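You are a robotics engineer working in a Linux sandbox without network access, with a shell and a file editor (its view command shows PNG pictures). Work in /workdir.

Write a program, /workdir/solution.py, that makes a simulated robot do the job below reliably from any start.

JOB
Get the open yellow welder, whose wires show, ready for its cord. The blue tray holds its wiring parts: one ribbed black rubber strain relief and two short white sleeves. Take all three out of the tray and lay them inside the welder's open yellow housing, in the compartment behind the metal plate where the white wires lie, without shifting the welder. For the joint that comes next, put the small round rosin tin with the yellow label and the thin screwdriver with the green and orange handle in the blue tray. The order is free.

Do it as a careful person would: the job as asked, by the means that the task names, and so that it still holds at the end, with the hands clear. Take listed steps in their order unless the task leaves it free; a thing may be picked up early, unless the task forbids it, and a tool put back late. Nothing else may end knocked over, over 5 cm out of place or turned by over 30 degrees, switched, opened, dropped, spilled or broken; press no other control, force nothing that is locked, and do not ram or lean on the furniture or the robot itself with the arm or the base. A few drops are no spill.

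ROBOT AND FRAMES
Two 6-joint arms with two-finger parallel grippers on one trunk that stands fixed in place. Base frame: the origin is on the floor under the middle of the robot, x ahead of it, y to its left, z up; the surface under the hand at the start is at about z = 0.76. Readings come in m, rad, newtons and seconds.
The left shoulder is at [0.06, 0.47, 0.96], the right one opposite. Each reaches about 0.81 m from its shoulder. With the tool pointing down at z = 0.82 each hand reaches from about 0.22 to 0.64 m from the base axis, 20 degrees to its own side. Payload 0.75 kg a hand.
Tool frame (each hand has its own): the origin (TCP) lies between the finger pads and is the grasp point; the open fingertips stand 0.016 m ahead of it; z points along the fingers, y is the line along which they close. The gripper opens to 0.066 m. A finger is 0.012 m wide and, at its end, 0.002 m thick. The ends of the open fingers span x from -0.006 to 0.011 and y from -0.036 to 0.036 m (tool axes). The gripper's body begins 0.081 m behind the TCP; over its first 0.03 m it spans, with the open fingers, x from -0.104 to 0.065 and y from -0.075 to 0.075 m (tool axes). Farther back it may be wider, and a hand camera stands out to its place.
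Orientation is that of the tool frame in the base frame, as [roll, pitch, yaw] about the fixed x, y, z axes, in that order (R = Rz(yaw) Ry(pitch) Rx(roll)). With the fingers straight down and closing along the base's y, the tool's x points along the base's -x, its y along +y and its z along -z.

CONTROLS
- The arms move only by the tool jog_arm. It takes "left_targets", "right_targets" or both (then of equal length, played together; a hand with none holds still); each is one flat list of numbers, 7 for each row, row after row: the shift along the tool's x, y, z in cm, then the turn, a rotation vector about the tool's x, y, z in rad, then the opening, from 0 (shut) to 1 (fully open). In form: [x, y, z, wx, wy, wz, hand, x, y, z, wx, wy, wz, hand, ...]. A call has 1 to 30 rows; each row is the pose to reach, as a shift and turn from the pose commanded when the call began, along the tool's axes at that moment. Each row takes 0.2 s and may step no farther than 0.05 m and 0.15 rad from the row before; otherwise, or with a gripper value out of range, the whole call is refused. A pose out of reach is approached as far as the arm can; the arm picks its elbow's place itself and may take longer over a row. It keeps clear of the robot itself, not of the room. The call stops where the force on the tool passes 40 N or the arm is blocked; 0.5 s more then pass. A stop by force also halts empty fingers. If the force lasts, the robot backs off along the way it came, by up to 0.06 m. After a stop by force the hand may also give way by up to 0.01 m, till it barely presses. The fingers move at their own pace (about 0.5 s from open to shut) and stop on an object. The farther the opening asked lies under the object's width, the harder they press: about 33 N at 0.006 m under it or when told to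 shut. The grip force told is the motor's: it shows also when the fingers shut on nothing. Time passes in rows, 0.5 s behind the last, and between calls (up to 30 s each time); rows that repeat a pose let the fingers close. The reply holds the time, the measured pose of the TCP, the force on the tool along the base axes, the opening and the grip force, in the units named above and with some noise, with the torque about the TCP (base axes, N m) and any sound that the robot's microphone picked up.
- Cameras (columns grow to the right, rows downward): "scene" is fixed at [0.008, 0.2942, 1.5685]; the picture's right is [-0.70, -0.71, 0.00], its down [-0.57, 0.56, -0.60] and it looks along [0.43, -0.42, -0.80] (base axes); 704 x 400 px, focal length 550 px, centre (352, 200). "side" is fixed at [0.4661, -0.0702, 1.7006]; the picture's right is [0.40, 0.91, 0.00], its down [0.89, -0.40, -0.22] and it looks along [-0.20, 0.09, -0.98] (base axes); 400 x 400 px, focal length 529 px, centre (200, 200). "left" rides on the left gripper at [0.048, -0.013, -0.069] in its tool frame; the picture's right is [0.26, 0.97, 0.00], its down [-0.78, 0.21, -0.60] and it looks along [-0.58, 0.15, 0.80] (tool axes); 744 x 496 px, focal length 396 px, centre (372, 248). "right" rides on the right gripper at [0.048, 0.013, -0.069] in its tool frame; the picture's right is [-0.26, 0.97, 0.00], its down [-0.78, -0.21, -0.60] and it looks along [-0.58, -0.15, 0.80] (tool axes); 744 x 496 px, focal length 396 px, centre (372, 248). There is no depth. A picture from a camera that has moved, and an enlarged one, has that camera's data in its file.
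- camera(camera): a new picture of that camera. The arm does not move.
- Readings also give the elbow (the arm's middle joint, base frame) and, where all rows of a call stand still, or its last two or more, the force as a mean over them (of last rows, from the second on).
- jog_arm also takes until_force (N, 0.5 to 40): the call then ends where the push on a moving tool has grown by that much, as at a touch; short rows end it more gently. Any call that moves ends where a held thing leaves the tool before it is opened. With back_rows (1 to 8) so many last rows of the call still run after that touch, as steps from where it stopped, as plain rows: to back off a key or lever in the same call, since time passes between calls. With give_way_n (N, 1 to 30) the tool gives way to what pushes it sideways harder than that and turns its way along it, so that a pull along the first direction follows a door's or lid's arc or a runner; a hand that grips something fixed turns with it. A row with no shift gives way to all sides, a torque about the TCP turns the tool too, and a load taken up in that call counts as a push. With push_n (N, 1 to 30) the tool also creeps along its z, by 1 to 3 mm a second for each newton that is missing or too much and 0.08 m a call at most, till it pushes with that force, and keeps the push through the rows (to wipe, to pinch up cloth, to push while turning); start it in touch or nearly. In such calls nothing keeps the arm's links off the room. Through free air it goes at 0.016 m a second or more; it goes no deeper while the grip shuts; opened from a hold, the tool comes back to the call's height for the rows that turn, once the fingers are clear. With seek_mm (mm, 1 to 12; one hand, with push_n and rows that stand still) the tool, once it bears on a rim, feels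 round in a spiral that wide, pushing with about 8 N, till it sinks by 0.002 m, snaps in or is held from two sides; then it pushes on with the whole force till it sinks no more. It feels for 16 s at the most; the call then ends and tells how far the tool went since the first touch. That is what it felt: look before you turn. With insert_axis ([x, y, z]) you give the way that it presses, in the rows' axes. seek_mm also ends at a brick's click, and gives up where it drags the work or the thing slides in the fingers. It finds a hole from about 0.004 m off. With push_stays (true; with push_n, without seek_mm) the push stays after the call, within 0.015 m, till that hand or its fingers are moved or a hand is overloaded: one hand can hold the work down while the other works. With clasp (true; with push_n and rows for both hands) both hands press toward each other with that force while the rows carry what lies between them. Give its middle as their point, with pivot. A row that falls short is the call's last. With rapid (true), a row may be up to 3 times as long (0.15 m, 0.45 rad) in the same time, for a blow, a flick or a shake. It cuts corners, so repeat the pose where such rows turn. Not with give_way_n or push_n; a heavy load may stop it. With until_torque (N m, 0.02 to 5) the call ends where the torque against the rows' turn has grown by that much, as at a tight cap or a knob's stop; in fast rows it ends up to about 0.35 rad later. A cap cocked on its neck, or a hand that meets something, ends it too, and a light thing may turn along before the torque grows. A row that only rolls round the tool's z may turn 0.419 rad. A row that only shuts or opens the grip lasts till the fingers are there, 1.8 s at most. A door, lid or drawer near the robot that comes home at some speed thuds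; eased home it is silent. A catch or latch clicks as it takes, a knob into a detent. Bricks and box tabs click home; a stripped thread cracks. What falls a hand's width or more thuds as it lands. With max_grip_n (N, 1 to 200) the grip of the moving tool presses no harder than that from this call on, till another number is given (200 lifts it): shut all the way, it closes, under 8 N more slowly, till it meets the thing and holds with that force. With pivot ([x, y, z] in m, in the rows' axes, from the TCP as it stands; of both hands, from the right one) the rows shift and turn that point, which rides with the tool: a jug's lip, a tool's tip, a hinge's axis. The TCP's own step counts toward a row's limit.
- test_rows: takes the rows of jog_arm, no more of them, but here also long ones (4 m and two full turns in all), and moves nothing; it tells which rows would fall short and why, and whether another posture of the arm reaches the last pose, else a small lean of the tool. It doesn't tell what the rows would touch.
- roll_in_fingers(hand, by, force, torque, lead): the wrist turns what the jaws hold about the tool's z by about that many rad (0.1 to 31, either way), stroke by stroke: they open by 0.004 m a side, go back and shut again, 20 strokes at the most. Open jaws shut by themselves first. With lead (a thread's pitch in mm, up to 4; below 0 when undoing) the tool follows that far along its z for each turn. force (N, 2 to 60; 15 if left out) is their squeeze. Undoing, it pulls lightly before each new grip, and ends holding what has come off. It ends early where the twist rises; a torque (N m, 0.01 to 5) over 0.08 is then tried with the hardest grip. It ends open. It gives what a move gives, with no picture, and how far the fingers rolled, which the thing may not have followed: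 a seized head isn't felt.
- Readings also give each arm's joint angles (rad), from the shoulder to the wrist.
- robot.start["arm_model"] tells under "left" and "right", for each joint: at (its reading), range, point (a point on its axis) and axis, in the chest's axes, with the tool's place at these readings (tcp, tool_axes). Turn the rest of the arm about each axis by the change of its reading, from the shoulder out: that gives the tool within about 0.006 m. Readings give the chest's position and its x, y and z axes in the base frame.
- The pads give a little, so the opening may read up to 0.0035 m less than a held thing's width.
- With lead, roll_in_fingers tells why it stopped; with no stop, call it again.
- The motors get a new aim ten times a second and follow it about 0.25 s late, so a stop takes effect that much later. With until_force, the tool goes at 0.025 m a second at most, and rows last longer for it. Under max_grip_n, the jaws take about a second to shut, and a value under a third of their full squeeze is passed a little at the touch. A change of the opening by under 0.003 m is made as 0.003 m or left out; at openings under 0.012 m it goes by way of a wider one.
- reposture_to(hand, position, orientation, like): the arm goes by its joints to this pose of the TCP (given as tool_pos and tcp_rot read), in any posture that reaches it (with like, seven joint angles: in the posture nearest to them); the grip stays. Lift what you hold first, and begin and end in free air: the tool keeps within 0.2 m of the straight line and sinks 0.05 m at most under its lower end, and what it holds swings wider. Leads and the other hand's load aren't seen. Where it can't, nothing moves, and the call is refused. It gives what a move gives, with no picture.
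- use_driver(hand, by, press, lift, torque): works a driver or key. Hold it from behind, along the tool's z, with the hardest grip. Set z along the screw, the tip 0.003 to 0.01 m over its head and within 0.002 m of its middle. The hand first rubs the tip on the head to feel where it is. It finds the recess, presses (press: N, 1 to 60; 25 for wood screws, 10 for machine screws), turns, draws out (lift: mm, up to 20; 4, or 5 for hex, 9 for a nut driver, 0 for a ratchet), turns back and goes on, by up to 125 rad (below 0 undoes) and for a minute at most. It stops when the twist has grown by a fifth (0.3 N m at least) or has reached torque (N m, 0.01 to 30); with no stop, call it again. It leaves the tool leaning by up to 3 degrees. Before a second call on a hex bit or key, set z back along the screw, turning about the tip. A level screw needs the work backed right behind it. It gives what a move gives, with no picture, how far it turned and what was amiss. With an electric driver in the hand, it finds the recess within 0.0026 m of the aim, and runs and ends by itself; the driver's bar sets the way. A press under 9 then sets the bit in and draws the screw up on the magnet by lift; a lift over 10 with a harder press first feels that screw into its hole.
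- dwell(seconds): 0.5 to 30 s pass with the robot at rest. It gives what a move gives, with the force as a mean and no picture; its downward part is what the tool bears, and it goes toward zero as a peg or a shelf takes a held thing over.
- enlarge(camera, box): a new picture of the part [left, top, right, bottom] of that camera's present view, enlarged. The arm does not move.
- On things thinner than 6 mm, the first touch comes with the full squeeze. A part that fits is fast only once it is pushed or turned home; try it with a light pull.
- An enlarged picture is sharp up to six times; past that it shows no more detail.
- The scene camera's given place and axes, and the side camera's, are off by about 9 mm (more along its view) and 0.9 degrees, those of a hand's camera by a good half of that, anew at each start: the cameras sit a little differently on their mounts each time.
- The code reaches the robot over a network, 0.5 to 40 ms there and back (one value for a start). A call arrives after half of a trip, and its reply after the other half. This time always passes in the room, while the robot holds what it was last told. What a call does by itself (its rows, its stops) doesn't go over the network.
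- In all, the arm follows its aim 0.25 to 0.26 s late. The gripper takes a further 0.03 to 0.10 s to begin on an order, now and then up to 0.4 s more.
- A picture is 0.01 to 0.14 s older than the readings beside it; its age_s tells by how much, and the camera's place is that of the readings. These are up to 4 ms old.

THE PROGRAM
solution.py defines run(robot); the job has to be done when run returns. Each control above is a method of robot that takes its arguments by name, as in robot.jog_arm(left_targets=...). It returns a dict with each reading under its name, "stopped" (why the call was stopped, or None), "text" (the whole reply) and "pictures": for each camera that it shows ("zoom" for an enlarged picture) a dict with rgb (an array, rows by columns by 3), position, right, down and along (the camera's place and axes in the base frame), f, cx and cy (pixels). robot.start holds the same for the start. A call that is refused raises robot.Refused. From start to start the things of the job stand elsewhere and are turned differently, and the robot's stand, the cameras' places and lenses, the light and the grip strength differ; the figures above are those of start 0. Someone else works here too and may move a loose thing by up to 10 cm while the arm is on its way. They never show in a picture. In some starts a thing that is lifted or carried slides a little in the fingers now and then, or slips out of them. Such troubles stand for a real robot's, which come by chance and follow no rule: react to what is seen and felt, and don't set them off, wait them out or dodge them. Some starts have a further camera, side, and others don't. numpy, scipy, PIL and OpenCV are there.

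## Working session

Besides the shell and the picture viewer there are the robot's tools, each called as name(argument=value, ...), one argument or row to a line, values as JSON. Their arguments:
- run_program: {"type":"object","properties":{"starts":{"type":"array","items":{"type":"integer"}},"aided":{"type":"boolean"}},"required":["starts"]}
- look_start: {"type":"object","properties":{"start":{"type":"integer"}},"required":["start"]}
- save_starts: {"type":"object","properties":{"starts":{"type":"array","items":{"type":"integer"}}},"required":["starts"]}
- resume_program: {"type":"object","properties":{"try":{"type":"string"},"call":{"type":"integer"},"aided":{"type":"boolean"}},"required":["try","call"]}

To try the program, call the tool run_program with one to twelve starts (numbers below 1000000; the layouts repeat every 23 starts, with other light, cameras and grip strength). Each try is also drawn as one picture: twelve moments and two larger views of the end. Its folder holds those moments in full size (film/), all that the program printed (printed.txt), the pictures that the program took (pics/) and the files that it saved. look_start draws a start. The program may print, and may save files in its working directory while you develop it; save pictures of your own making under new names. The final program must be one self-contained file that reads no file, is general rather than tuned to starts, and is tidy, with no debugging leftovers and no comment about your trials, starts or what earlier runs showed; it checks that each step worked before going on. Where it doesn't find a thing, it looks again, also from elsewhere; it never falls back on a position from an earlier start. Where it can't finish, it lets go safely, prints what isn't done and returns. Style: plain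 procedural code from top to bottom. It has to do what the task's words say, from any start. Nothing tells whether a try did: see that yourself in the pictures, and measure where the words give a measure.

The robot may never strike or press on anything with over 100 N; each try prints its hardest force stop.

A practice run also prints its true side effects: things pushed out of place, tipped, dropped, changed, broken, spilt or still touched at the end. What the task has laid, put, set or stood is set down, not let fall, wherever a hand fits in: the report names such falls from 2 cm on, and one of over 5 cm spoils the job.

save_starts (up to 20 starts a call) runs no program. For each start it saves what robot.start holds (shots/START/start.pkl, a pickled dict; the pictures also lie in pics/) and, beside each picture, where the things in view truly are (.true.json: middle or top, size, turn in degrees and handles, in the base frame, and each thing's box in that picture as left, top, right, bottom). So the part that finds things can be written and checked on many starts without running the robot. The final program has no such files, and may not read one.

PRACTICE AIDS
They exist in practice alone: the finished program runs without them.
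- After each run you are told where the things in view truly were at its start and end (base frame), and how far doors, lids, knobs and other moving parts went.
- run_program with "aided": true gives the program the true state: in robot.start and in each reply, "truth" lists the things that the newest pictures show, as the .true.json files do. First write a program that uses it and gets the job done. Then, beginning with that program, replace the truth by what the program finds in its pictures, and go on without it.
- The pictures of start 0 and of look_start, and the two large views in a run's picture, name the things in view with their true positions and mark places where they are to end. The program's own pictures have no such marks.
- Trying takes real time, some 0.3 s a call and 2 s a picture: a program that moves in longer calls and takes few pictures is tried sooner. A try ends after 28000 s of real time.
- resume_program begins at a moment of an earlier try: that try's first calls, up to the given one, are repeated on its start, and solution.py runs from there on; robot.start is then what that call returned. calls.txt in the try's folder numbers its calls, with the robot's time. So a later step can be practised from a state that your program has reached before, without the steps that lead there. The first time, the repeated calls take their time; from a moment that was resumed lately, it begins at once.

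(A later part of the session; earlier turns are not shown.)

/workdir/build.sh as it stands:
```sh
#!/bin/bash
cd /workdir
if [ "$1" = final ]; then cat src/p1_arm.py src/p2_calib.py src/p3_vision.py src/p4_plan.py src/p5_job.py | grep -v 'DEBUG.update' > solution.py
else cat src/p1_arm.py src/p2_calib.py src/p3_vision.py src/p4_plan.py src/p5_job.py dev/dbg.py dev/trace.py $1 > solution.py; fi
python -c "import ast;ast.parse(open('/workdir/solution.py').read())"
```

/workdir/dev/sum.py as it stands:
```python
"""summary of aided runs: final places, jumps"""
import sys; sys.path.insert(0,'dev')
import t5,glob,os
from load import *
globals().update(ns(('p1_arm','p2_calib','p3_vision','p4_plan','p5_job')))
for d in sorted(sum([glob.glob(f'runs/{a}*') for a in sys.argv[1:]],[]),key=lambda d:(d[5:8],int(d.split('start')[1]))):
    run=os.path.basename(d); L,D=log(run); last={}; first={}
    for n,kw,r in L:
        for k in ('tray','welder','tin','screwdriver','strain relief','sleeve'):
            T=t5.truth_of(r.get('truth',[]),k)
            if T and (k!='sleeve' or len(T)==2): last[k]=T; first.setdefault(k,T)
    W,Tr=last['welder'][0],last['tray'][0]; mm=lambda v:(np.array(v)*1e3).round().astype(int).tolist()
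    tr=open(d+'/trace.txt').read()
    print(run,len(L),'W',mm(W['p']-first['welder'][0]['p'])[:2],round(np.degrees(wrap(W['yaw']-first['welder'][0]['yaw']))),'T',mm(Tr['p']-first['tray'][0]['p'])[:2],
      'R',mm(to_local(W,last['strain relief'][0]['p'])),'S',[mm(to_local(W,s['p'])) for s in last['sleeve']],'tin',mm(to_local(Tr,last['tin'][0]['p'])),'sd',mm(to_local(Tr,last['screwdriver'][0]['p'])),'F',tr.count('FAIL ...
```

run_program(
  starts=[38,43,44,45,53],
  aided=true,
)

```text
start 38: the program ran to its end; ended at 519 s after 290 calls; force stops 0; side effects: none; picture: runs/036_start38/film.png
truly, at the start (base frame, m): spare strain relief middle [0.32, 0.03, 0.772], turned -90.0 degrees; open welder middle [0.422, 0.114, 0.786], turned -90.0 degrees; rosin tin middle [0.34, 0.19, 0.77], turned -90.0 degrees; parts tray middle [0.315, 0.059, 0.772], turned -90.0 degrees; small screwdriver middle [0.472, -0.284, 0.766], turned -91.0 degrees; rosin tin lid middle [0.34, 0.19, 0.779], turned -90.0 degrees; heater plate middle [0.597, -0.159, 0.771], turned -92.0 degrees; short screw middle [0.585, 0.16, 0.762], turned 20.0 degrees; housing cover middle [0.648, 0.194, 0.808], turned -86.0 degrees; heater plate middle [0.666, -0.176, 0.771], turned -90.0 degrees; closed welder middle [0.644, 0.268, 0.786], turned -86.0 degrees; short screw middle [0.61, 0.44, 0.762], turned 160.0 degrees
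truly, at the end (base frame, m): spare strain relief middle [0.435, 0.099, 0.777], turned -171.0 degrees; open welder middle [0.422, 0.114, 0.786], turned -90.0 degrees; rosin tin middle [0.31, 0.077, 0.774], turned -75.0 degrees; parts tray middle [0.315, 0.063, 0.772], turned -90.0 degrees; small screwdriver middle [0.348, 0.077, 0.78], turned 80.0 degrees; rosin tin lid middle [0.31, 0.077, 0.783], turned -75.0 degrees; short screw middle [0.61, 0.44, 0.762], turned 160.0 degrees; heater plate middle [0.597, -0.159, 0.771], turned -92.0 degrees; housing cover middle [0.648, 0.194, 0.808], turned -86.0 degrees; long-nose pliers middle [0.664, -0.366, 0.766], turned -35.0 degrees; closed welder middle [0.644, 0.268, 0.786], turned -86.0 degrees; pliers handle middle [0.66, -0.33, 0.766], turned to 0.0 degrees (shut 0.0, open 28.0)
truly, parts that move: pliers handle turns from 0 (shut) to 28 (open) degrees: 0 at the start, 0 to 0 on the way, 0 at the end
   ## call 60 parts tray moved [0.0, 4.0, 0.0]
   DROP turned [1.26, 0.6, -0.0] 134
Done.

start 43: the program ran to its end; ended at 512 s after 291 calls; force stops 0; side effects: none; picture: runs/036_start43/film.png
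truly, at the start (base frame, m): spare strain relief middle [0.32, 0.03, 0.772], turned -90.0 degrees; open welder middle [0.422, 0.114, 0.786], turned -90.0 degrees; insulating sleeve middle [0.32, 0.06, 0.766], turned 0.0 degrees; insulating sleeve middle [0.32, 0.085, 0.766], turned 0.0 degrees; rosin tin middle [0.34, 0.19, 0.77], turned -90.0 degrees; parts tray middle [0.315, 0.059, 0.772], turned -90.0 degrees; small screwdriver middle [0.44, -0.131, 0.766], turned 132.0 degrees; rosin tin lid middle [0.34, 0.19, 0.779], turned -90.0 degrees; heater plate middle [0.597, -0.159, 0.771], turned -92.0 degrees; short screw middle [0.585, 0.16, 0.762], turned 20.0 degrees; housing cover middle [0.648, 0.194, 0.808], turned -86.0 degrees; heater plate middle [0.666, -0.176, 0.771], turned -90.0 degrees; closed welder middle [0.644, 0.268, 0.786], turned -86.0 degrees; short screw middle [0.61, 0.44, 0.762], turned 160.0 degrees
truly, at the end (base frame, m): spare strain relief middle [0.44, 0.089, 0.777], turned -1.0 degrees; open welder middle [0.422, 0.114, 0.786], turned -90.0 degrees; insulating sleeve middle [0.442, 0.096, 0.77], turned 158.0 degrees; insulating sleeve middle [0.444, 0.1, 0.769], turned -22.0 degrees; rosin tin middle [0.309, 0.079, 0.774], turned -74.0 degrees; parts tray middle [0.314, 0.062, 0.772], turned -89.0 degrees; small screwdriver middle [0.344, 0.071, 0.78], turned 82.0 degrees; rosin tin lid middle [0.309, 0.079, 0.783], turned -74.0 degrees; short screw middle [0.61, 0.44, 0.762], turned 160.0 degrees; long-nose pliers middle [0.664, -0.366, 0.766], turned -35.0 degrees; heater plate middle [0.597, -0.159, 0.771], turned -92.0 degrees; housing cover middle [0.648, 0.194, 0.808], turned -86.0 degrees; closed welder middle [0.644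, 0.268, 0.786], turned -86.0 degrees; pliers handle middle [0.66, -0.33, 0.766], turned to 0.0 degrees (shut 0.0, open 28.0)
truly, parts that move: pliers handle turns from 0 (shut) to 28 (open) degrees: 0 at the start, 0 to 0 on the way, 0 at the end
   ## call 62 parts tray moved [0.0, -2.0, 0.0]
   ## call 101 parts tray moved [-1.0, 6.0, 1.0]
   DROP turned [-2.29, 0.6, -0.0] 139
Done.

start 44: the program ran to its end; ended at 518 s after 299 calls; force stops 0; side effects: none; picture: runs/036_start44/film.png
truly, at the start (base frame, m): spare strain relief middle [0.37, -0.02, 0.772], turned -90.0 degrees; open welder middle [0.472, 0.064, 0.786], turned -90.0 degrees; insulating sleeve middle [0.37, 0.01, 0.766], turned 0.0 degrees; insulating sleeve middle [0.37, 0.035, 0.766], turned 0.0 degrees; rosin tin middle [0.39, 0.14, 0.77], turned -90.0 degrees; parts tray middle [0.365, 0.009, 0.772], turned -90.0 degrees; small screwdriver middle [0.462, -0.224, 0.766], turned -125.0 degrees; rosin tin lid middle [0.39, 0.14, 0.779], turned -90.0 degrees; heater plate middle [0.647, -0.209, 0.771], turned -92.0 degrees; short screw middle [0.635, 0.11, 0.762], turned 20.0 degrees
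truly, at the end (base frame, m): spare strain relief middle [0.49, 0.047, 0.776], turned -1.0 degrees; open welder middle [0.472, 0.064, 0.786], turned -90.0 degrees; insulating sleeve middle [0.49, 0.037, 0.771], turned 1.0 degrees; rosin tin middle [0.357, 0.036, 0.774], turned -94.0 degrees; parts tray middle [0.364, 0.019, 0.772], turned -90.0 degrees; small screwdriver middle [0.396, 0.033, 0.78], turned 79.0 degrees; rosin tin lid middle [0.357, 0.036, 0.783], turned -94.0 degrees; heater plate middle [0.647, -0.209, 0.771], turned -92.0 degrees; short screw middle [0.66, 0.39, 0.762], turned 160.0 degrees
truly, parts that move: pliers handle turns from 0 (shut) to 28 (open) degrees: 0 at the start, 0 to 0 on the way, 0 at the end
   ## call 61 parts tray moved [0.0, 6.0, 0.0]
   ## call 100 parts tray moved [-1.0, 4.0, 0.0]
   DROP turned [-2.16, 0.6, -0.0] 139
Done.

start 45: the program ran to its end; ended at 541 s after 314 calls; force stops 0; side effects: none; picture: runs/036_start45/film.png
truly, at the start (base frame, m): spare strain relief middle [0.37, -0.02, 0.772], turned -90.0 degrees; open welder middle [0.472, 0.064, 0.786], turned -90.0 degrees; insulating sleeve middle [0.37, 0.01, 0.766], turned 0.0 degrees; insulating sleeve middle [0.37, 0.035, 0.766], turned 0.0 degrees; rosin tin middle [0.39, 0.14, 0.77], turned -90.0 degrees; parts tray middle [0.365, 0.009, 0.772], turned -90.0 degrees; small screwdriver middle [0.453, -0.156, 0.766], turned -174.0 degrees; rosin tin lid middle [0.39, 0.14, 0.779], turned -90.0 degrees; heater plate middle [0.647, -0.209, 0.771], turned -92.0 degrees; heater plate middle [0.716, -0.226, 0.771], turned -90.0 degrees
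truly, at the end (base frame, m): spare strain relief middle [0.49, 0.038, 0.777], turned 1.0 degrees; open welder middle [0.472, 0.064, 0.786], turned -90.0 degrees; insulating sleeve middle [0.497, 0.041, 0.768], turned -180.0 degrees; insulating sleeve middle [0.49, 0.048, 0.77], turned 1.0 degrees; rosin tin middle [0.357, 0.035, 0.774], turned -76.0 degrees; parts tray middle [0.36, 0.021, 0.772], turned -87.0 degrees; small screwdriver middle [0.393, 0.038, 0.78], turned 83.0 degrees; rosin tin lid middle [0.357, 0.035, 0.783], turned -76.0 degrees; heater plate middle [0.647, -0.209, 0.771], turned -92.0 degrees; short screw middle [0.66, 0.39, 0.762], turned 160.0 degrees
truly, parts that move: pliers handle turns from 0 (shut) to 28 (open) degrees: 0 at the start, 0 to 0 on the way, 0 at the end
   ## call 58 parts tray moved [0.0, 2.0, 0.0]
   ## call 95 parts tray moved [-1.0, 6.0, 1.0]
[100] pick_up sleeve across 8 FAILED
   ## call 122 parts tray moved [-4.0, 4.0, 1.0]
   DROP turned [-2.27, 0.6, -0.0] 158
Done.

start 53: the program ran to its end; ended at 538 s after 297 calls; force stops 0; side effects: none; picture: runs/036_start53/film.png
truly, at the start (base frame, m): spare strain relief middle [0.393, 0.106, 0.772], turned 90.0 degrees; open welder middle [0.523, 0.113, 0.786], turned -90.0 degrees; insulating sleeve middle [0.393, 0.076, 0.766], turned -180.0 degrees; insulating sleeve middle [0.393, 0.051, 0.766], turned -180.0 degrees; rosin tin middle [0.44, 0.19, 0.77], turned -90.0 degrees; parts tray middle [0.398, 0.077, 0.772], turned 90.0 degrees; small screwdriver middle [0.429, -0.329, 0.766], turned -157.0 degrees; rosin tin lid middle [0.44, 0.19, 0.779], turned -90.0 degrees
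truly, at the end (base frame, m): spare strain relief middle [0.539, 0.084, 0.776], turned 178.0 degrees; open welder middle [0.523, 0.113, 0.786], turned -90.0 degrees; insulating sleeve middle [0.537, 0.094, 0.771], turned 176.0 degrees; insulating sleeve middle [0.547, 0.099, 0.767], turned 156.0 degrees; rosin tin middle [0.397, 0.103, 0.774], turned 136.0 degrees; parts tray middle [0.402, 0.087, 0.772], turned 90.0 degrees; small screwdriver middle [0.434, 0.1, 0.78], turned 90.0 degrees; rosin tin lid middle [0.397, 0.103, 0.783], turned 136.0 degrees
truly, parts that move: pliers handle turns from 0 (shut) to 28 (open) degrees: 0 at the start, 0 to 0 on the way, 0 at the end
   ## call 60 parts tray moved [0.0, 6.0, 0.0]
   ## call 101 parts tray moved [0.0, 5.0, -1.0]
   DROP turned [-2.3, 0.6, -0.0] 139
   ## call 152 parts tray moved [3.0, -1.0, 0.0]
Done.
```

```bash
cd /workdir && python dev/sum.py 036; grep -h crossing_height runs/036*/trace.txt | sed 's/^\[[0-9]*\] crossing_height //' | sort | uniq -c; ./build.sh final && wc -l solution.py && awk 'length>120' solution.py | wc -l && grep -nE 'DEBUG|truth|open\(|pickle|LOG|imwrite' solution.py; cp solution.py solution_v8_final.py; rm -rf src_v8; cp -r src src_v8; sed -n '/^CARRY_HEIGHTS/,/^def lower/p' solution.py
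```

```text
036_start38 291 W [0, 0] 0 T [0, 4] R [-14, 12, 17] S [[-8, -2, 11], [-9, 4, 11]] tin [-14, -5, 4] sd [-14, 33, 20] F 0 L 0 Done.
036_start43 292 W [0, 0] 0 T [-1, 3] R [-9, 2, 17] S [[-7, 9, 10], [-5, 13, 9]] tin [-17, -5, 4] sd [-8, 30, 20] F 0 L 0 Done.
036_start44 300 W [0, 0] 0 T [-1, 10] R [-9, 10, 16] S [[-7, 17, 9], [-9, 0, 11]] tin [-17, -7, 4] sd [-14, 32, 20] F 0 L 0 Done.
036_start45 315 W [0, 0] 0 T [-5, 12] R [-9, 1, 17] S [[-2, 4, 8], [-9, 11, 10]] tin [-14, -2, 4] sd [-15, 34, 20] F 1 L 0 Done.
036_start53 298 W [0, 0] 0 T [4, 10] R [-11, -2, 16] S [[-13, 8, 11], [-3, 13, 7]] tin [16, 5, 4] sd [13, -32, 20] F 0 L 0 Done.
      5 screwdriver 80.0 +0.0
      8 sleeve 52.0 +0.0
      2 sleeve 55.0 +3.0
      5 strain relief 56.0 +0.0
      1 strain relief 62.0 +6.0
      3 strain relief 65.0 +9.0
      1 strain relief 71.0 +15.0
      5 tin 50.0 +0.0
1545 solution.py
0
CARRY_HEIGHTS = {'sleeve': 0.04, 'strain relief': 0.044, 'tin': 0.038, 'screwdriver': 0.068}


def holds_something(arm):
    return arm['gap_asked'] == 0 and arm['gap'] > 0.0012


def crossing_height(arm, held, world, p, R):
    """The least height at which a held thing, which swings with the hand, clears all on its way to a pose."""
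    kind, own = held['kind'], BALLS[held['kind']]
    height, balls = TABLE + CARRY_HEIGHTS[kind] + 0.012, obstacles(world, kind)
    path = joint_path(arm, [(np.r_[p[:2], height], R)], 0.005) or [arm['motors'] + arm['offsets']]
    load = held['centre'] + own[:, :3] @ held['axes'].T
    points = np.array([tip * [1, 1, 0] + load @ axes.T for tip, axes, _ in map(partial(forward, arm), path)])
    while load_room(points + height * UP, own[:, 3], balls).min() < 0.012:
        height += 0.003
    return height


def hover(robot, arm, p, R, height, crossing=TABLE + 0.085):
    """Comes to rest at this height straight over p."""
    spot = np.r_[p[:2], height]
    if not travel(robot, arm, spot + 0.012 * UP, R, crossing):
        return False
    shift(robot, arm, spot + 0.005 * UP)
    home_in(robot, arm, spot)
    return np.linalg.norm(arm['p'] - spot) < 0.012


def lower(robot, arm, p, free=True):
```

run_program(
  starts=[132,133,134,135,136,137,138,139,140,141,142,143],
)

```text
start 132: the program ran to its end; ended at 499 s after 278 calls; force stops 0; side effects: none; picture: runs/037_start132/film.png
truly, at the start (base frame, m): spare strain relief middle [0.32, 0.03, 0.772], turned -90.0 degrees; open welder middle [0.422, 0.114, 0.786], turned -90.0 degrees; insulating sleeve middle [0.32, 0.06, 0.766], turned 0.0 degrees; insulating sleeve middle [0.32, 0.085, 0.766], turned 0.0 degrees; rosin tin middle [0.34, 0.19, 0.77], turned -90.0 degrees; parts tray middle [0.315, 0.059, 0.772], turned -90.0 degrees; small screwdriver middle [0.373, -0.138, 0.766], turned 113.0 degrees; rosin tin lid middle [0.34, 0.19, 0.779], turned -90.0 degrees; short screw middle [0.585, 0.16, 0.762], turned 20.0 degrees; housing cover middle [0.648, 0.194, 0.808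], turned -86.0 degrees; heater plate middle [0.597, -0.159, 0.771], turned -92.0 degrees; closed welder middle [0.644, 0.268, 0.786], turned -86.0 degrees; heater plate middle [0.666, -0.176, 0.771], turned -90.0 degrees; housing cover middle [0.717, 0.028, 0.773], turned -82.0 degrees
truly, at the end (base frame, m): spare strain relief middle [0.438, 0.092, 0.776], turned -7.0 degrees; open welder middle [0.422, 0.114, 0.786], turned -90.0 degrees; rosin tin middle [0.308, 0.079, 0.774], turned -9.0 degrees; parts tray middle [0.314, 0.062, 0.772], turned -91.0 degrees; small screwdriver middle [0.346, 0.077, 0.78], turned 78.0 degrees; rosin tin lid middle [0.308, 0.079, 0.783], turned -9.0 degrees; short screw middle [0.61, 0.44, 0.762], turned 160.0 degrees; heater plate middle [0.597, -0.159, 0.771], turned -92.0 degrees; long-nose pliers middle [0.664, -0.366, 0.766], turned -35.0 degrees; housing cover middle [0.648, 0.194, 0.808], turned -86.0 degrees; closed welder middle [0.644, 0.268, 0.786], turned -86.0 degrees; pliers handle middle [0.66, -0.33, 0.766], turned to 0.0 degrees (shut 0.0, open 28.0)
truly, parts that move: pliers handle turns from 0 (shut) to 28 (open) degrees: 0 at the start, 0 to 0 on the way, 0 at the end
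Done.

start 133: the program ran to its end; ended at 473 s after 253 calls; force stops 0; side effects: none; picture: runs/037_start133/film.png
truly, at the start (base frame, m): spare strain relief middle [0.42, 0.03, 0.772], turned -90.0 degrees; open welder middle [0.522, 0.114, 0.786], turned -90.0 degrees; insulating sleeve middle [0.42, 0.06, 0.766], turned 0.0 degrees; insulating sleeve middle [0.42, 0.085, 0.766], turned 0.0 degrees; rosin tin middle [0.44, 0.19, 0.77], turned -90.0 degrees; parts tray middle [0.415, 0.059, 0.772], turned -90.0 degrees; small screwdriver middle [0.468, -0.208, 0.766], turned 16.0 degrees; rosin tin lid middle [0.44, 0.19, 0.779], turned -90.0 degrees
truly, at the end (base frame, m): spare strain relief middle [0.54, 0.088, 0.778], turned 0.0 degrees; open welder middle [0.522, 0.114, 0.786], turned -90.0 degrees; insulating sleeve middle [0.542, 0.082, 0.772], turned 20.0 degrees; rosin tin middle [0.407, 0.08, 0.774], turned 70.0 degrees; parts tray middle [0.415, 0.064, 0.772], turned -90.0 degrees; small screwdriver middle [0.449, 0.081, 0.781], turned 85.0 degrees; rosin tin lid middle [0.407, 0.08, 0.783], turned 70.0 degrees
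truly, parts that move: pliers handle turns from 0 (shut) to 28 (open) degrees: 0 at the start, 0 to 0 on the way, 0 at the end
Done.

start 134: the program ran to its end; ended at 487 s after 260 calls; force stops 0; side effects: none; picture: runs/037_start134/film.png
truly, at the start (base frame, m): spare strain relief middle [0.37, 0.03, 0.772], turned -90.0 degrees; open welder middle [0.472, 0.114, 0.786], turned -90.0 degrees; insulating sleeve middle [0.37, 0.06, 0.766], turned 0.0 degrees; insulating sleeve middle [0.37, 0.085, 0.766], turned 0.0 degrees; rosin tin middle [0.39, 0.19, 0.77], turned -90.0 degrees; parts tray middle [0.365, 0.059, 0.772], turned -90.0 degrees; small screwdriver middle [0.387, -0.158, 0.766], turned 28.0 degrees; rosin tin lid middle [0.39, 0.19, 0.779], turned -90.0 degrees; heater plate middle [0.647, -0.159, 0.771], turned -92.0 degrees; short screw middle [0.635, 0.16, 0.762], turned 20.0 degrees; heater plate middle [0.716, -0.176, 0.771], turned -90.0 degrees
truly, at the end (base frame, m): spare strain relief middle [0.489, 0.099, 0.776], turned -2.0 degrees; open welder middle [0.472, 0.114, 0.786], turned -90.0 degrees; insulating sleeve middle [0.493, 0.082, 0.772], turned -171.0 degrees; insulating sleeve middle [0.491, 0.09, 0.771], turned 22.0 degrees; rosin tin middle [0.355, 0.084, 0.774], turned 65.0 degrees; parts tray middle [0.365, 0.067, 0.772], turned -89.0 degrees; small screwdriver middle [0.39, 0.081, 0.78], turned 93.0 degrees; rosin tin lid middle [0.355, 0.084, 0.783], turned 65.0 degrees; short screw middle [0.66, 0.44, 0.762], turned 160.0 degrees; heater plate middle [0.647, -0.159, 0.771], turned -92.0 degrees; long-nose pliers middle [0.714, -0.366, 0.766], turned -35.0 degrees
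truly, parts that move: pliers handle turns from 0 (shut) to 28 (open) degrees: 0 at the start, 0 to 0 on the way, 0 at the end
Done.

start 135: the program ran to its end; ended at 468 s after 257 calls; force stops 0; side effects: none; picture: runs/037_start135/film.png
truly, at the start (base frame, m): spare strain relief middle [0.32, 0.03, 0.772], turned -90.0 degrees; open welder middle [0.422, 0.114, 0.786], turned -90.0 degrees; insulating sleeve middle [0.32, 0.06, 0.766], turned 0.0 degrees; insulating sleeve middle [0.32, 0.085, 0.766], turned 0.0 degrees; rosin tin middle [0.34, 0.19, 0.77], turned -90.0 degrees; parts tray middle [0.315, 0.059, 0.772], turned -90.0 degrees; small screwdriver middle [0.44, -0.131, 0.766], turned 132.0 degrees; rosin tin lid middle [0.34, 0.19, 0.779], turned -90.0 degrees; short screw middle [0.585, 0.16, 0.762], turned 20.0 degrees; heater plate middle [0.597, -0.159, 0.771], turned -92.0 degrees; housing cover middle [0.648, 0.194, 0.808], turned -86.0 degrees; closed welder middle [0.644, 0.268, 0.786], turned -86.0 degrees; heater plate middle [0.666, -0.176, 0.771], turned -90.0 degrees; short screw middle [0.61, 0.44, 0.762], turned 160.0 degrees
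truly, at the end (base frame, m): spare strain relief middle [0.437, 0.09, 0.781], turned -168.0 degrees; open welder middle [0.422, 0.114, 0.786], turned -90.0 degrees; rosin tin middle [0.309, 0.082, 0.774], turned -77.0 degrees; parts tray middle [0.314, 0.067, 0.772], turned -87.0 degrees; small screwdriver middle [0.348, 0.082, 0.78], turned 89.0 degrees; rosin tin lid middle [0.309, 0.082, 0.783], turned -77.0 degrees; short screw middle [0.61, 0.44, 0.762], turned 160.0 degrees; housing cover middle [0.648, 0.194, 0.808], turned -86.0 degrees; long-nose pliers middle [0.664, -0.366, 0.766], turned -35.0 degrees; heater plate middle [0.597, -0.159, 0.771], turned -92.0 degrees; closed welder middle [0.644, 0.268, 0.786], turned -86.0 degrees; pliers handle middle [0.66, -0.33, 0.766], turned to 0.0 degrees (shut 0.0, open 28.0)
truly, parts that move: pliers handle turns from 0 (shut) to 28 (open) degrees: 0 at the start, 0 to 0 on the way, 0 at the end
Done.

start 136: the program ran to its end; ended at 540 s after 311 calls; force stops 0; side effects: none; picture: runs/037_start136/film.png
truly, at the start (base frame, m): spare strain relief middle [0.37, -0.02, 0.772], turned -90.0 degrees; open welder middle [0.473, 0.063, 0.786], turned -90.0 degrees; insulating sleeve middle [0.37, 0.01, 0.766], turned 0.0 degrees; insulating sleeve middle [0.37, 0.035, 0.766], turned 0.0 degrees; rosin tin middle [0.39, 0.14, 0.77], turned -90.0 degrees; parts tray middle [0.365, 0.009, 0.772], turned -90.0 degrees; small screwdriver middle [0.462, -0.224, 0.766], turned -125.0 degrees; rosin tin lid middle [0.39, 0.14, 0.779], turned -90.0 degrees; heater plate middle [0.647, -0.209, 0.771], turned -92.0 degrees; short screw middle [0.635, 0.11, 0.762], turned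 20.0 degrees; housing cover middle [0.698, 0.144, 0.808], turned -86.0 degrees
truly, at the end (base frame, m): spare strain relief middle [0.484, 0.045, 0.778], turned 25.0 degrees; open welder middle [0.473, 0.063, 0.786], turned -90.0 degrees; rosin tin middle [0.357, 0.028, 0.774], turned 70.0 degrees; parts tray middle [0.364, 0.011, 0.772], turned -88.0 degrees; small screwdriver middle [0.394, 0.025, 0.78], turned 84.0 degrees; rosin tin lid middle [0.357, 0.028, 0.783], turned 70.0 degrees; short screw middle [0.66, 0.39, 0.762], turned 160.0 degrees; heater plate middle [0.647, -0.209, 0.771], turned -92.0 degrees
truly, parts that move: pliers handle turns from 0 (shut) to 28 (open) degrees: 0 at the start, 0 to 0 on the way, 0 at the end
Done.

start 137: the program ran to its end; ended at 460 s after 253 calls; force stops 0; side effects: none; picture: runs/037_start137/film.png
truly, at the start (base frame, m): spare strain relief middle [0.37, -0.02, 0.772], turned -90.0 degrees; open welder middle [0.472, 0.064, 0.786], turned -90.0 degrees; insulating sleeve middle [0.37, 0.01, 0.766], turned 0.0 degrees; insulating sleeve middle [0.37, 0.035, 0.766], turned 0.0 degrees; rosin tin middle [0.39, 0.14, 0.77], turned -90.0 degrees; parts tray middle [0.365, 0.009, 0.772], turned -90.0 degrees; small screwdriver middle [0.453, -0.156, 0.766], turned -174.0 degrees; rosin tin lid middle [0.39, 0.14, 0.779], turned -90.0 degrees; short screw middle [0.635, 0.11, 0.762], turned 20.0 degrees; housing cover middle [0.698, 0.144, 0.808], turned -86.0 degrees; heater plate middle [0.647, -0.209, 0.771], turned -92.0 degrees
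truly, at the end (base frame, m): spare strain relief middle [0.487, 0.043, 0.776], turned 9.0 degrees; open welder middle [0.472, 0.064, 0.786], turned -90.0 degrees; insulating sleeve middle [0.493, 0.033, 0.771], turned 5.0 degrees; rosin tin middle [0.359, 0.031, 0.774], turned -76.0 degrees; parts tray middle [0.365, 0.012, 0.772], turned -91.0 degrees; small screwdriver middle [0.398, 0.03, 0.781], turned 79.0 degrees; rosin tin lid middle [0.359, 0.031, 0.783], turned -76.0 degrees; heater plate middle [0.647, -0.209, 0.771], turned -92.0 degrees; short screw middle [0.66, 0.39, 0.762], turned 160.0 degrees
truly, parts that move: pliers handle turns from 0 (shut) to 28 (open) degrees: 0 at the start, 0 to 0 on the way, 0 at the end
Done.

start 138: the program ran to its end; ended at 488 s after 274 calls; force stops 0; side effects: none; picture: runs/037_start138/film.png
truly, at the start (base frame, m): spare strain relief middle [0.37, -0.02, 0.772], turned -90.0 degrees; open welder middle [0.473, 0.063, 0.786], turned -90.0 degrees; insulating sleeve middle [0.37, 0.01, 0.766], turned 0.0 degrees; insulating sleeve middle [0.37, 0.035, 0.766], turned 0.0 degrees; rosin tin middle [0.39, 0.14, 0.77], turned -90.0 degrees; parts tray middle [0.365, 0.009, 0.772], turned -90.0 degrees; small screwdriver middle [0.437, -0.19, 0.766], turned -82.0 degrees; rosin tin lid middle [0.39, 0.14, 0.779], turned -90.0 degrees; short screw middle [0.635, 0.11, 0.762], turned 20.0 degrees; housing cover middle [0.698, 0.144, 0.808], turned -86.0 degrees; closed welder middle [0.694, 0.218, 0.786], turned -86.0 degrees; short screw middle [0.66, 0.39, 0.762], turned 160.0 degrees; heater plate middle [0.647, -0.209, 0.771], turned -92.0 degrees
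truly, at the end (base frame, m): spare strain relief middle [0.489, 0.04, 0.776], turned 13.0 degrees; open welder middle [0.473, 0.063, 0.786], turned -90.0 degrees; insulating sleeve middle [0.491, 0.03, 0.772], turned 25.0 degrees; insulating sleeve middle [0.49, 0.052, 0.77], turned 9.0 degrees; rosin tin middle [0.358, -0.021, 0.774], turned -87.0 degrees; parts tray middle [0.365, -0.039, 0.772], turned -82.0 degrees; small screwdriver middle [0.394, -0.019, 0.78], turned 86.0 degrees; rosin tin lid middle [0.358, -0.021, 0.783], turned -87.0 degrees; heater plate middle [0.647, -0.209, 0.771], turned -92.0 degrees
truly, parts that move: pliers handle turns from 0 (shut) to 28 (open) degrees: 0 at the start, 0 to 0 on the way, 0 at the end
Done.

start 139: the program ran to its end; ended at 479 s after 259 calls; force stops 0; side effects: none; picture: runs/037_start139/film.png
truly, at the start (base frame, m): spare strain relief middle [0.37, -0.02, 0.772], turned -90.0 degrees; open welder middle [0.539, 0.06, 0.786], turned -89.0 degrees; insulating sleeve middle [0.37, 0.01, 0.766], turned 0.0 degrees; insulating sleeve middle [0.37, 0.035, 0.766], turned 0.0 degrees; rosin tin middle [0.39, 0.14, 0.77], turned -90.0 degrees; parts tray middle [0.365, 0.009, 0.772], turned -90.0 degrees; small screwdriver middle [0.461, -0.286, 0.766], turned -23.0 degrees; rosin tin lid middle [0.39, 0.14, 0.779], turned -90.0 degrees; short screw middle [0.635, 0.11, 0.762], turned 20.0 degrees; housing cover middle [0.698, 0.144, 0.808], turned -86.0 degrees
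truly, at the end (base frame, m): spare strain relief middle [0.556, 0.042, 0.776], turned 3.0 degrees; open welder middle [0.538, 0.06, 0.786], turned -90.0 degrees; rosin tin middle [0.357, 0.026, 0.774], turned -78.0 degrees; parts tray middle [0.367, 0.007, 0.772], turned -90.0 degrees; small screwdriver middle [0.392, 0.022, 0.78], turned 87.0 degrees; rosin tin lid middle [0.357, 0.026, 0.783], turned -78.0 degrees; heater plate middle [0.647, -0.209, 0.771], turned -92.0 degrees; short screw middle [0.66, 0.39, 0.762], turned 160.0 degrees
truly, parts that move: pliers handle turns from 0 (shut) to 28 (open) degrees: 0 at the start, 0 to 0 on the way, 0 at the end
Done.

start 140: the program ran to its end; ended at 456 s after 253 calls; force stops 0; side effects: none; picture: runs/037_start140/film.png
truly, at the start (base frame, m): spare strain relief middle [0.32, 0.03, 0.772], turned -90.0 degrees; open welder middle [0.422, 0.114, 0.786], turned -90.0 degrees; insulating sleeve middle [0.32, 0.06, 0.766], turned 0.0 degrees; insulating sleeve middle [0.32, 0.085, 0.766], turned 0.0 degrees; rosin tin middle [0.34, 0.19, 0.77], turned -90.0 degrees; parts tray middle [0.315, 0.059, 0.772], turned -90.0 degrees; small screwdriver middle [0.448, -0.192, 0.766], turned 28.0 degrees; rosin tin lid middle [0.34, 0.19, 0.779], turned -90.0 degrees; heater plate middle [0.597, -0.159, 0.771], turned -92.0 degrees; short screw middle [0.585, 0.16, 0.762], turned 20.0 degrees; housing cover middle [0.648, 0.194, 0.808], turned -86.0 degrees; closed welder middle [0.644, 0.268, 0.786], turned -86.0 degrees; heater plate middle [0.666, -0.176, 0.771], turned -90.0 degrees; short screw middle [0.61, 0.44, 0.762], turned 160.0 degrees
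truly, at the end (base frame, m): spare strain relief middle [0.435, 0.1, 0.777], turned 7.0 degrees; open welder middle [0.422, 0.114, 0.786], turned -90.0 degrees; rosin tin middle [0.309, 0.084, 0.774], turned -115.0 degrees; parts tray middle [0.315, 0.067, 0.772], turned -90.0 degrees; small screwdriver middle [0.344, 0.08, 0.78], turned 85.0 degrees; rosin tin lid middle [0.309, 0.084, 0.783], turned -115.0 degrees; short screw middle [0.61, 0.44, 0.762], turned 160.0 degrees; long-nose pliers middle [0.664, -0.366, 0.766], turned -35.0 degrees; heater plate middle [0.597, -0.159, 0.771], turned -92.0 degrees; housing cover middle [0.648, 0.194, 0.808], turned -86.0 degrees; pliers handle middle [0.66, -0.33, 0.766], turned to 0.0 degrees (shut 0.0, open 28.0); closed welder middle [0.644, 0.268, 0.786], turned -86.0 degrees
truly, parts that move: pliers handle turns from 0 (shut) to 28 (open) degrees: 0 at the start, 0 to 0 on the way, 0 at the end
Done.

start 141: the program ran to its end; ended at 463 s after 255 calls; force stops 0; side effects: none; picture: runs/037_start141/film.png
truly, at the start (base frame, m): spare strain relief middle [0.37, -0.02, 0.772], turned -90.0 degrees; open welder middle [0.472, 0.064, 0.786], turned -90.0 degrees; insulating sleeve middle [0.37, 0.01, 0.766], turned 0.0 degrees; insulating sleeve middle [0.37, 0.035, 0.766], turned 0.0 degrees; rosin tin middle [0.39, 0.14, 0.77], turned -90.0 degrees; parts tray middle [0.365, 0.009, 0.772], turned -90.0 degrees; small screwdriver middle [0.437, -0.217, 0.766], turned -153.0 degrees; rosin tin lid middle [0.39, 0.14, 0.779], turned -90.0 degrees; short screw middle [0.635, 0.11, 0.762], turned 20.0 degrees; housing cover middle [0.698, 0.144, 0.808], turned -86.0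 degrees; heater plate middle [0.647, -0.209, 0.771], turned -92.0 degrees
truly, at the end (base frame, m): spare strain relief middle [0.491, 0.035, 0.778], turned 5.0 degrees; open welder middle [0.472, 0.064, 0.786], turned -90.0 degrees; insulating sleeve middle [0.497, 0.054, 0.766], turned -180.0 degrees; insulating sleeve middle [0.491, 0.041, 0.771], turned 3.0 degrees; rosin tin middle [0.36, 0.021, 0.774], turned -76.0 degrees; parts tray middle [0.366, 0.003, 0.772], turned -90.0 degrees; small screwdriver middle [0.395, 0.018, 0.78], turned 82.0 degrees; rosin tin lid middle [0.36, 0.021, 0.783], turned -76.0 degrees; short screw middle [0.66, 0.39, 0.762], turned 160.0 degrees; heater plate middle [0.647, -0.209, 0.771], turned -92.0 degrees
truly, parts that move: pliers handle turns from 0 (shut) to 28 (open) degrees: 0 at the start, 0 to 0 on the way, 0 at the end
Done.

start 142: the program ran to its end; ended at 472 s after 253 calls; force stops 0; side effects: none; picture: runs/037_start142/film.png
truly, at the start (base frame, m): spare strain relief middle [0.37, 0.03, 0.772], turned -90.0 degrees; open welder middle [0.473, 0.113, 0.786], turned -90.0 degrees; insulating sleeve middle [0.37, 0.06, 0.766], turned 0.0 degrees; insulating sleeve middle [0.37, 0.085, 0.766], turned 0.0 degrees; rosin tin middle [0.39, 0.19, 0.77], turned -90.0 degrees; parts tray middle [0.365, 0.059, 0.772], turned -90.0 degrees; small screwdriver middle [0.472, -0.184, 0.766], turned 120.0 degrees; rosin tin lid middle [0.39, 0.19, 0.779], turned -90.0 degrees; short screw middle [0.635, 0.16, 0.762], turned 20.0 degrees
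truly, at the end (base frame, m): spare strain relief middle [0.489, 0.089, 0.776], turned -1.0 degrees; open welder middle [0.473, 0.113, 0.786], turned -90.0 degrees; rosin tin middle [0.355, 0.081, 0.774], turned 76.0 degrees; parts tray middle [0.363, 0.063, 0.772], turned -89.0 degrees; small screwdriver middle [0.394, 0.078, 0.78], turned 83.0 degrees; rosin tin lid middle [0.355, 0.081, 0.783], turned 76.0 degrees; short screw middle [0.66, 0.44, 0.762], turned 160.0 degrees; heater plate middle [0.647, -0.159, 0.771], turned -92.0 degrees
truly, parts that move: pliers handle turns from 0 (shut) to 28 (open) degrees: 0 at the start, 0 to 0 on the way, 0 at the end
Done.

start 143: the program ran to its end; ended at 460 s after 256 calls; force stops 0; side effects: none; picture: runs/037_start143/film.png
truly, at the start (base frame, m): spare strain relief middle [0.42, 0.03, 0.772], turned -90.0 degrees; open welder middle [0.523, 0.113, 0.786], turned -90.0 degrees; insulating sleeve middle [0.42, 0.06, 0.766], turned 0.0 degrees; insulating sleeve middle [0.42, 0.085, 0.766], turned 0.0 degrees; rosin tin middle [0.44, 0.19, 0.77], turned -90.0 degrees; parts tray middle [0.415, 0.059, 0.772], turned -90.0 degrees; small screwdriver middle [0.513, -0.18, 0.766], turned 131.0 degrees; rosin tin lid middle [0.44, 0.19, 0.779], turned -90.0 degrees; short screw middle [0.685, 0.16, 0.762], turned 20.0 degrees; heater plate middle [0.697, -0.159, 0.771], turned -92.0 degrees
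truly, at the end (base frame, m): spare strain relief middle [0.54, 0.089, 0.778], turned 5.0 degrees; open welder middle [0.523, 0.113, 0.786], turned -90.0 degrees; rosin tin middle [0.411, 0.077, 0.774], turned 69.0 degrees; parts tray middle [0.416, 0.06, 0.772], turned -90.0 degrees; small screwdriver middle [0.447, 0.076, 0.781], turned 85.0 degrees; rosin tin lid middle [0.411, 0.077, 0.783], turned 69.0 degrees
truly, parts that move: pliers handle turns from 0 (shut) to 28 (open) degrees: 0 at the start, 0 to 0 on the way, 0 at the end
Done.
```

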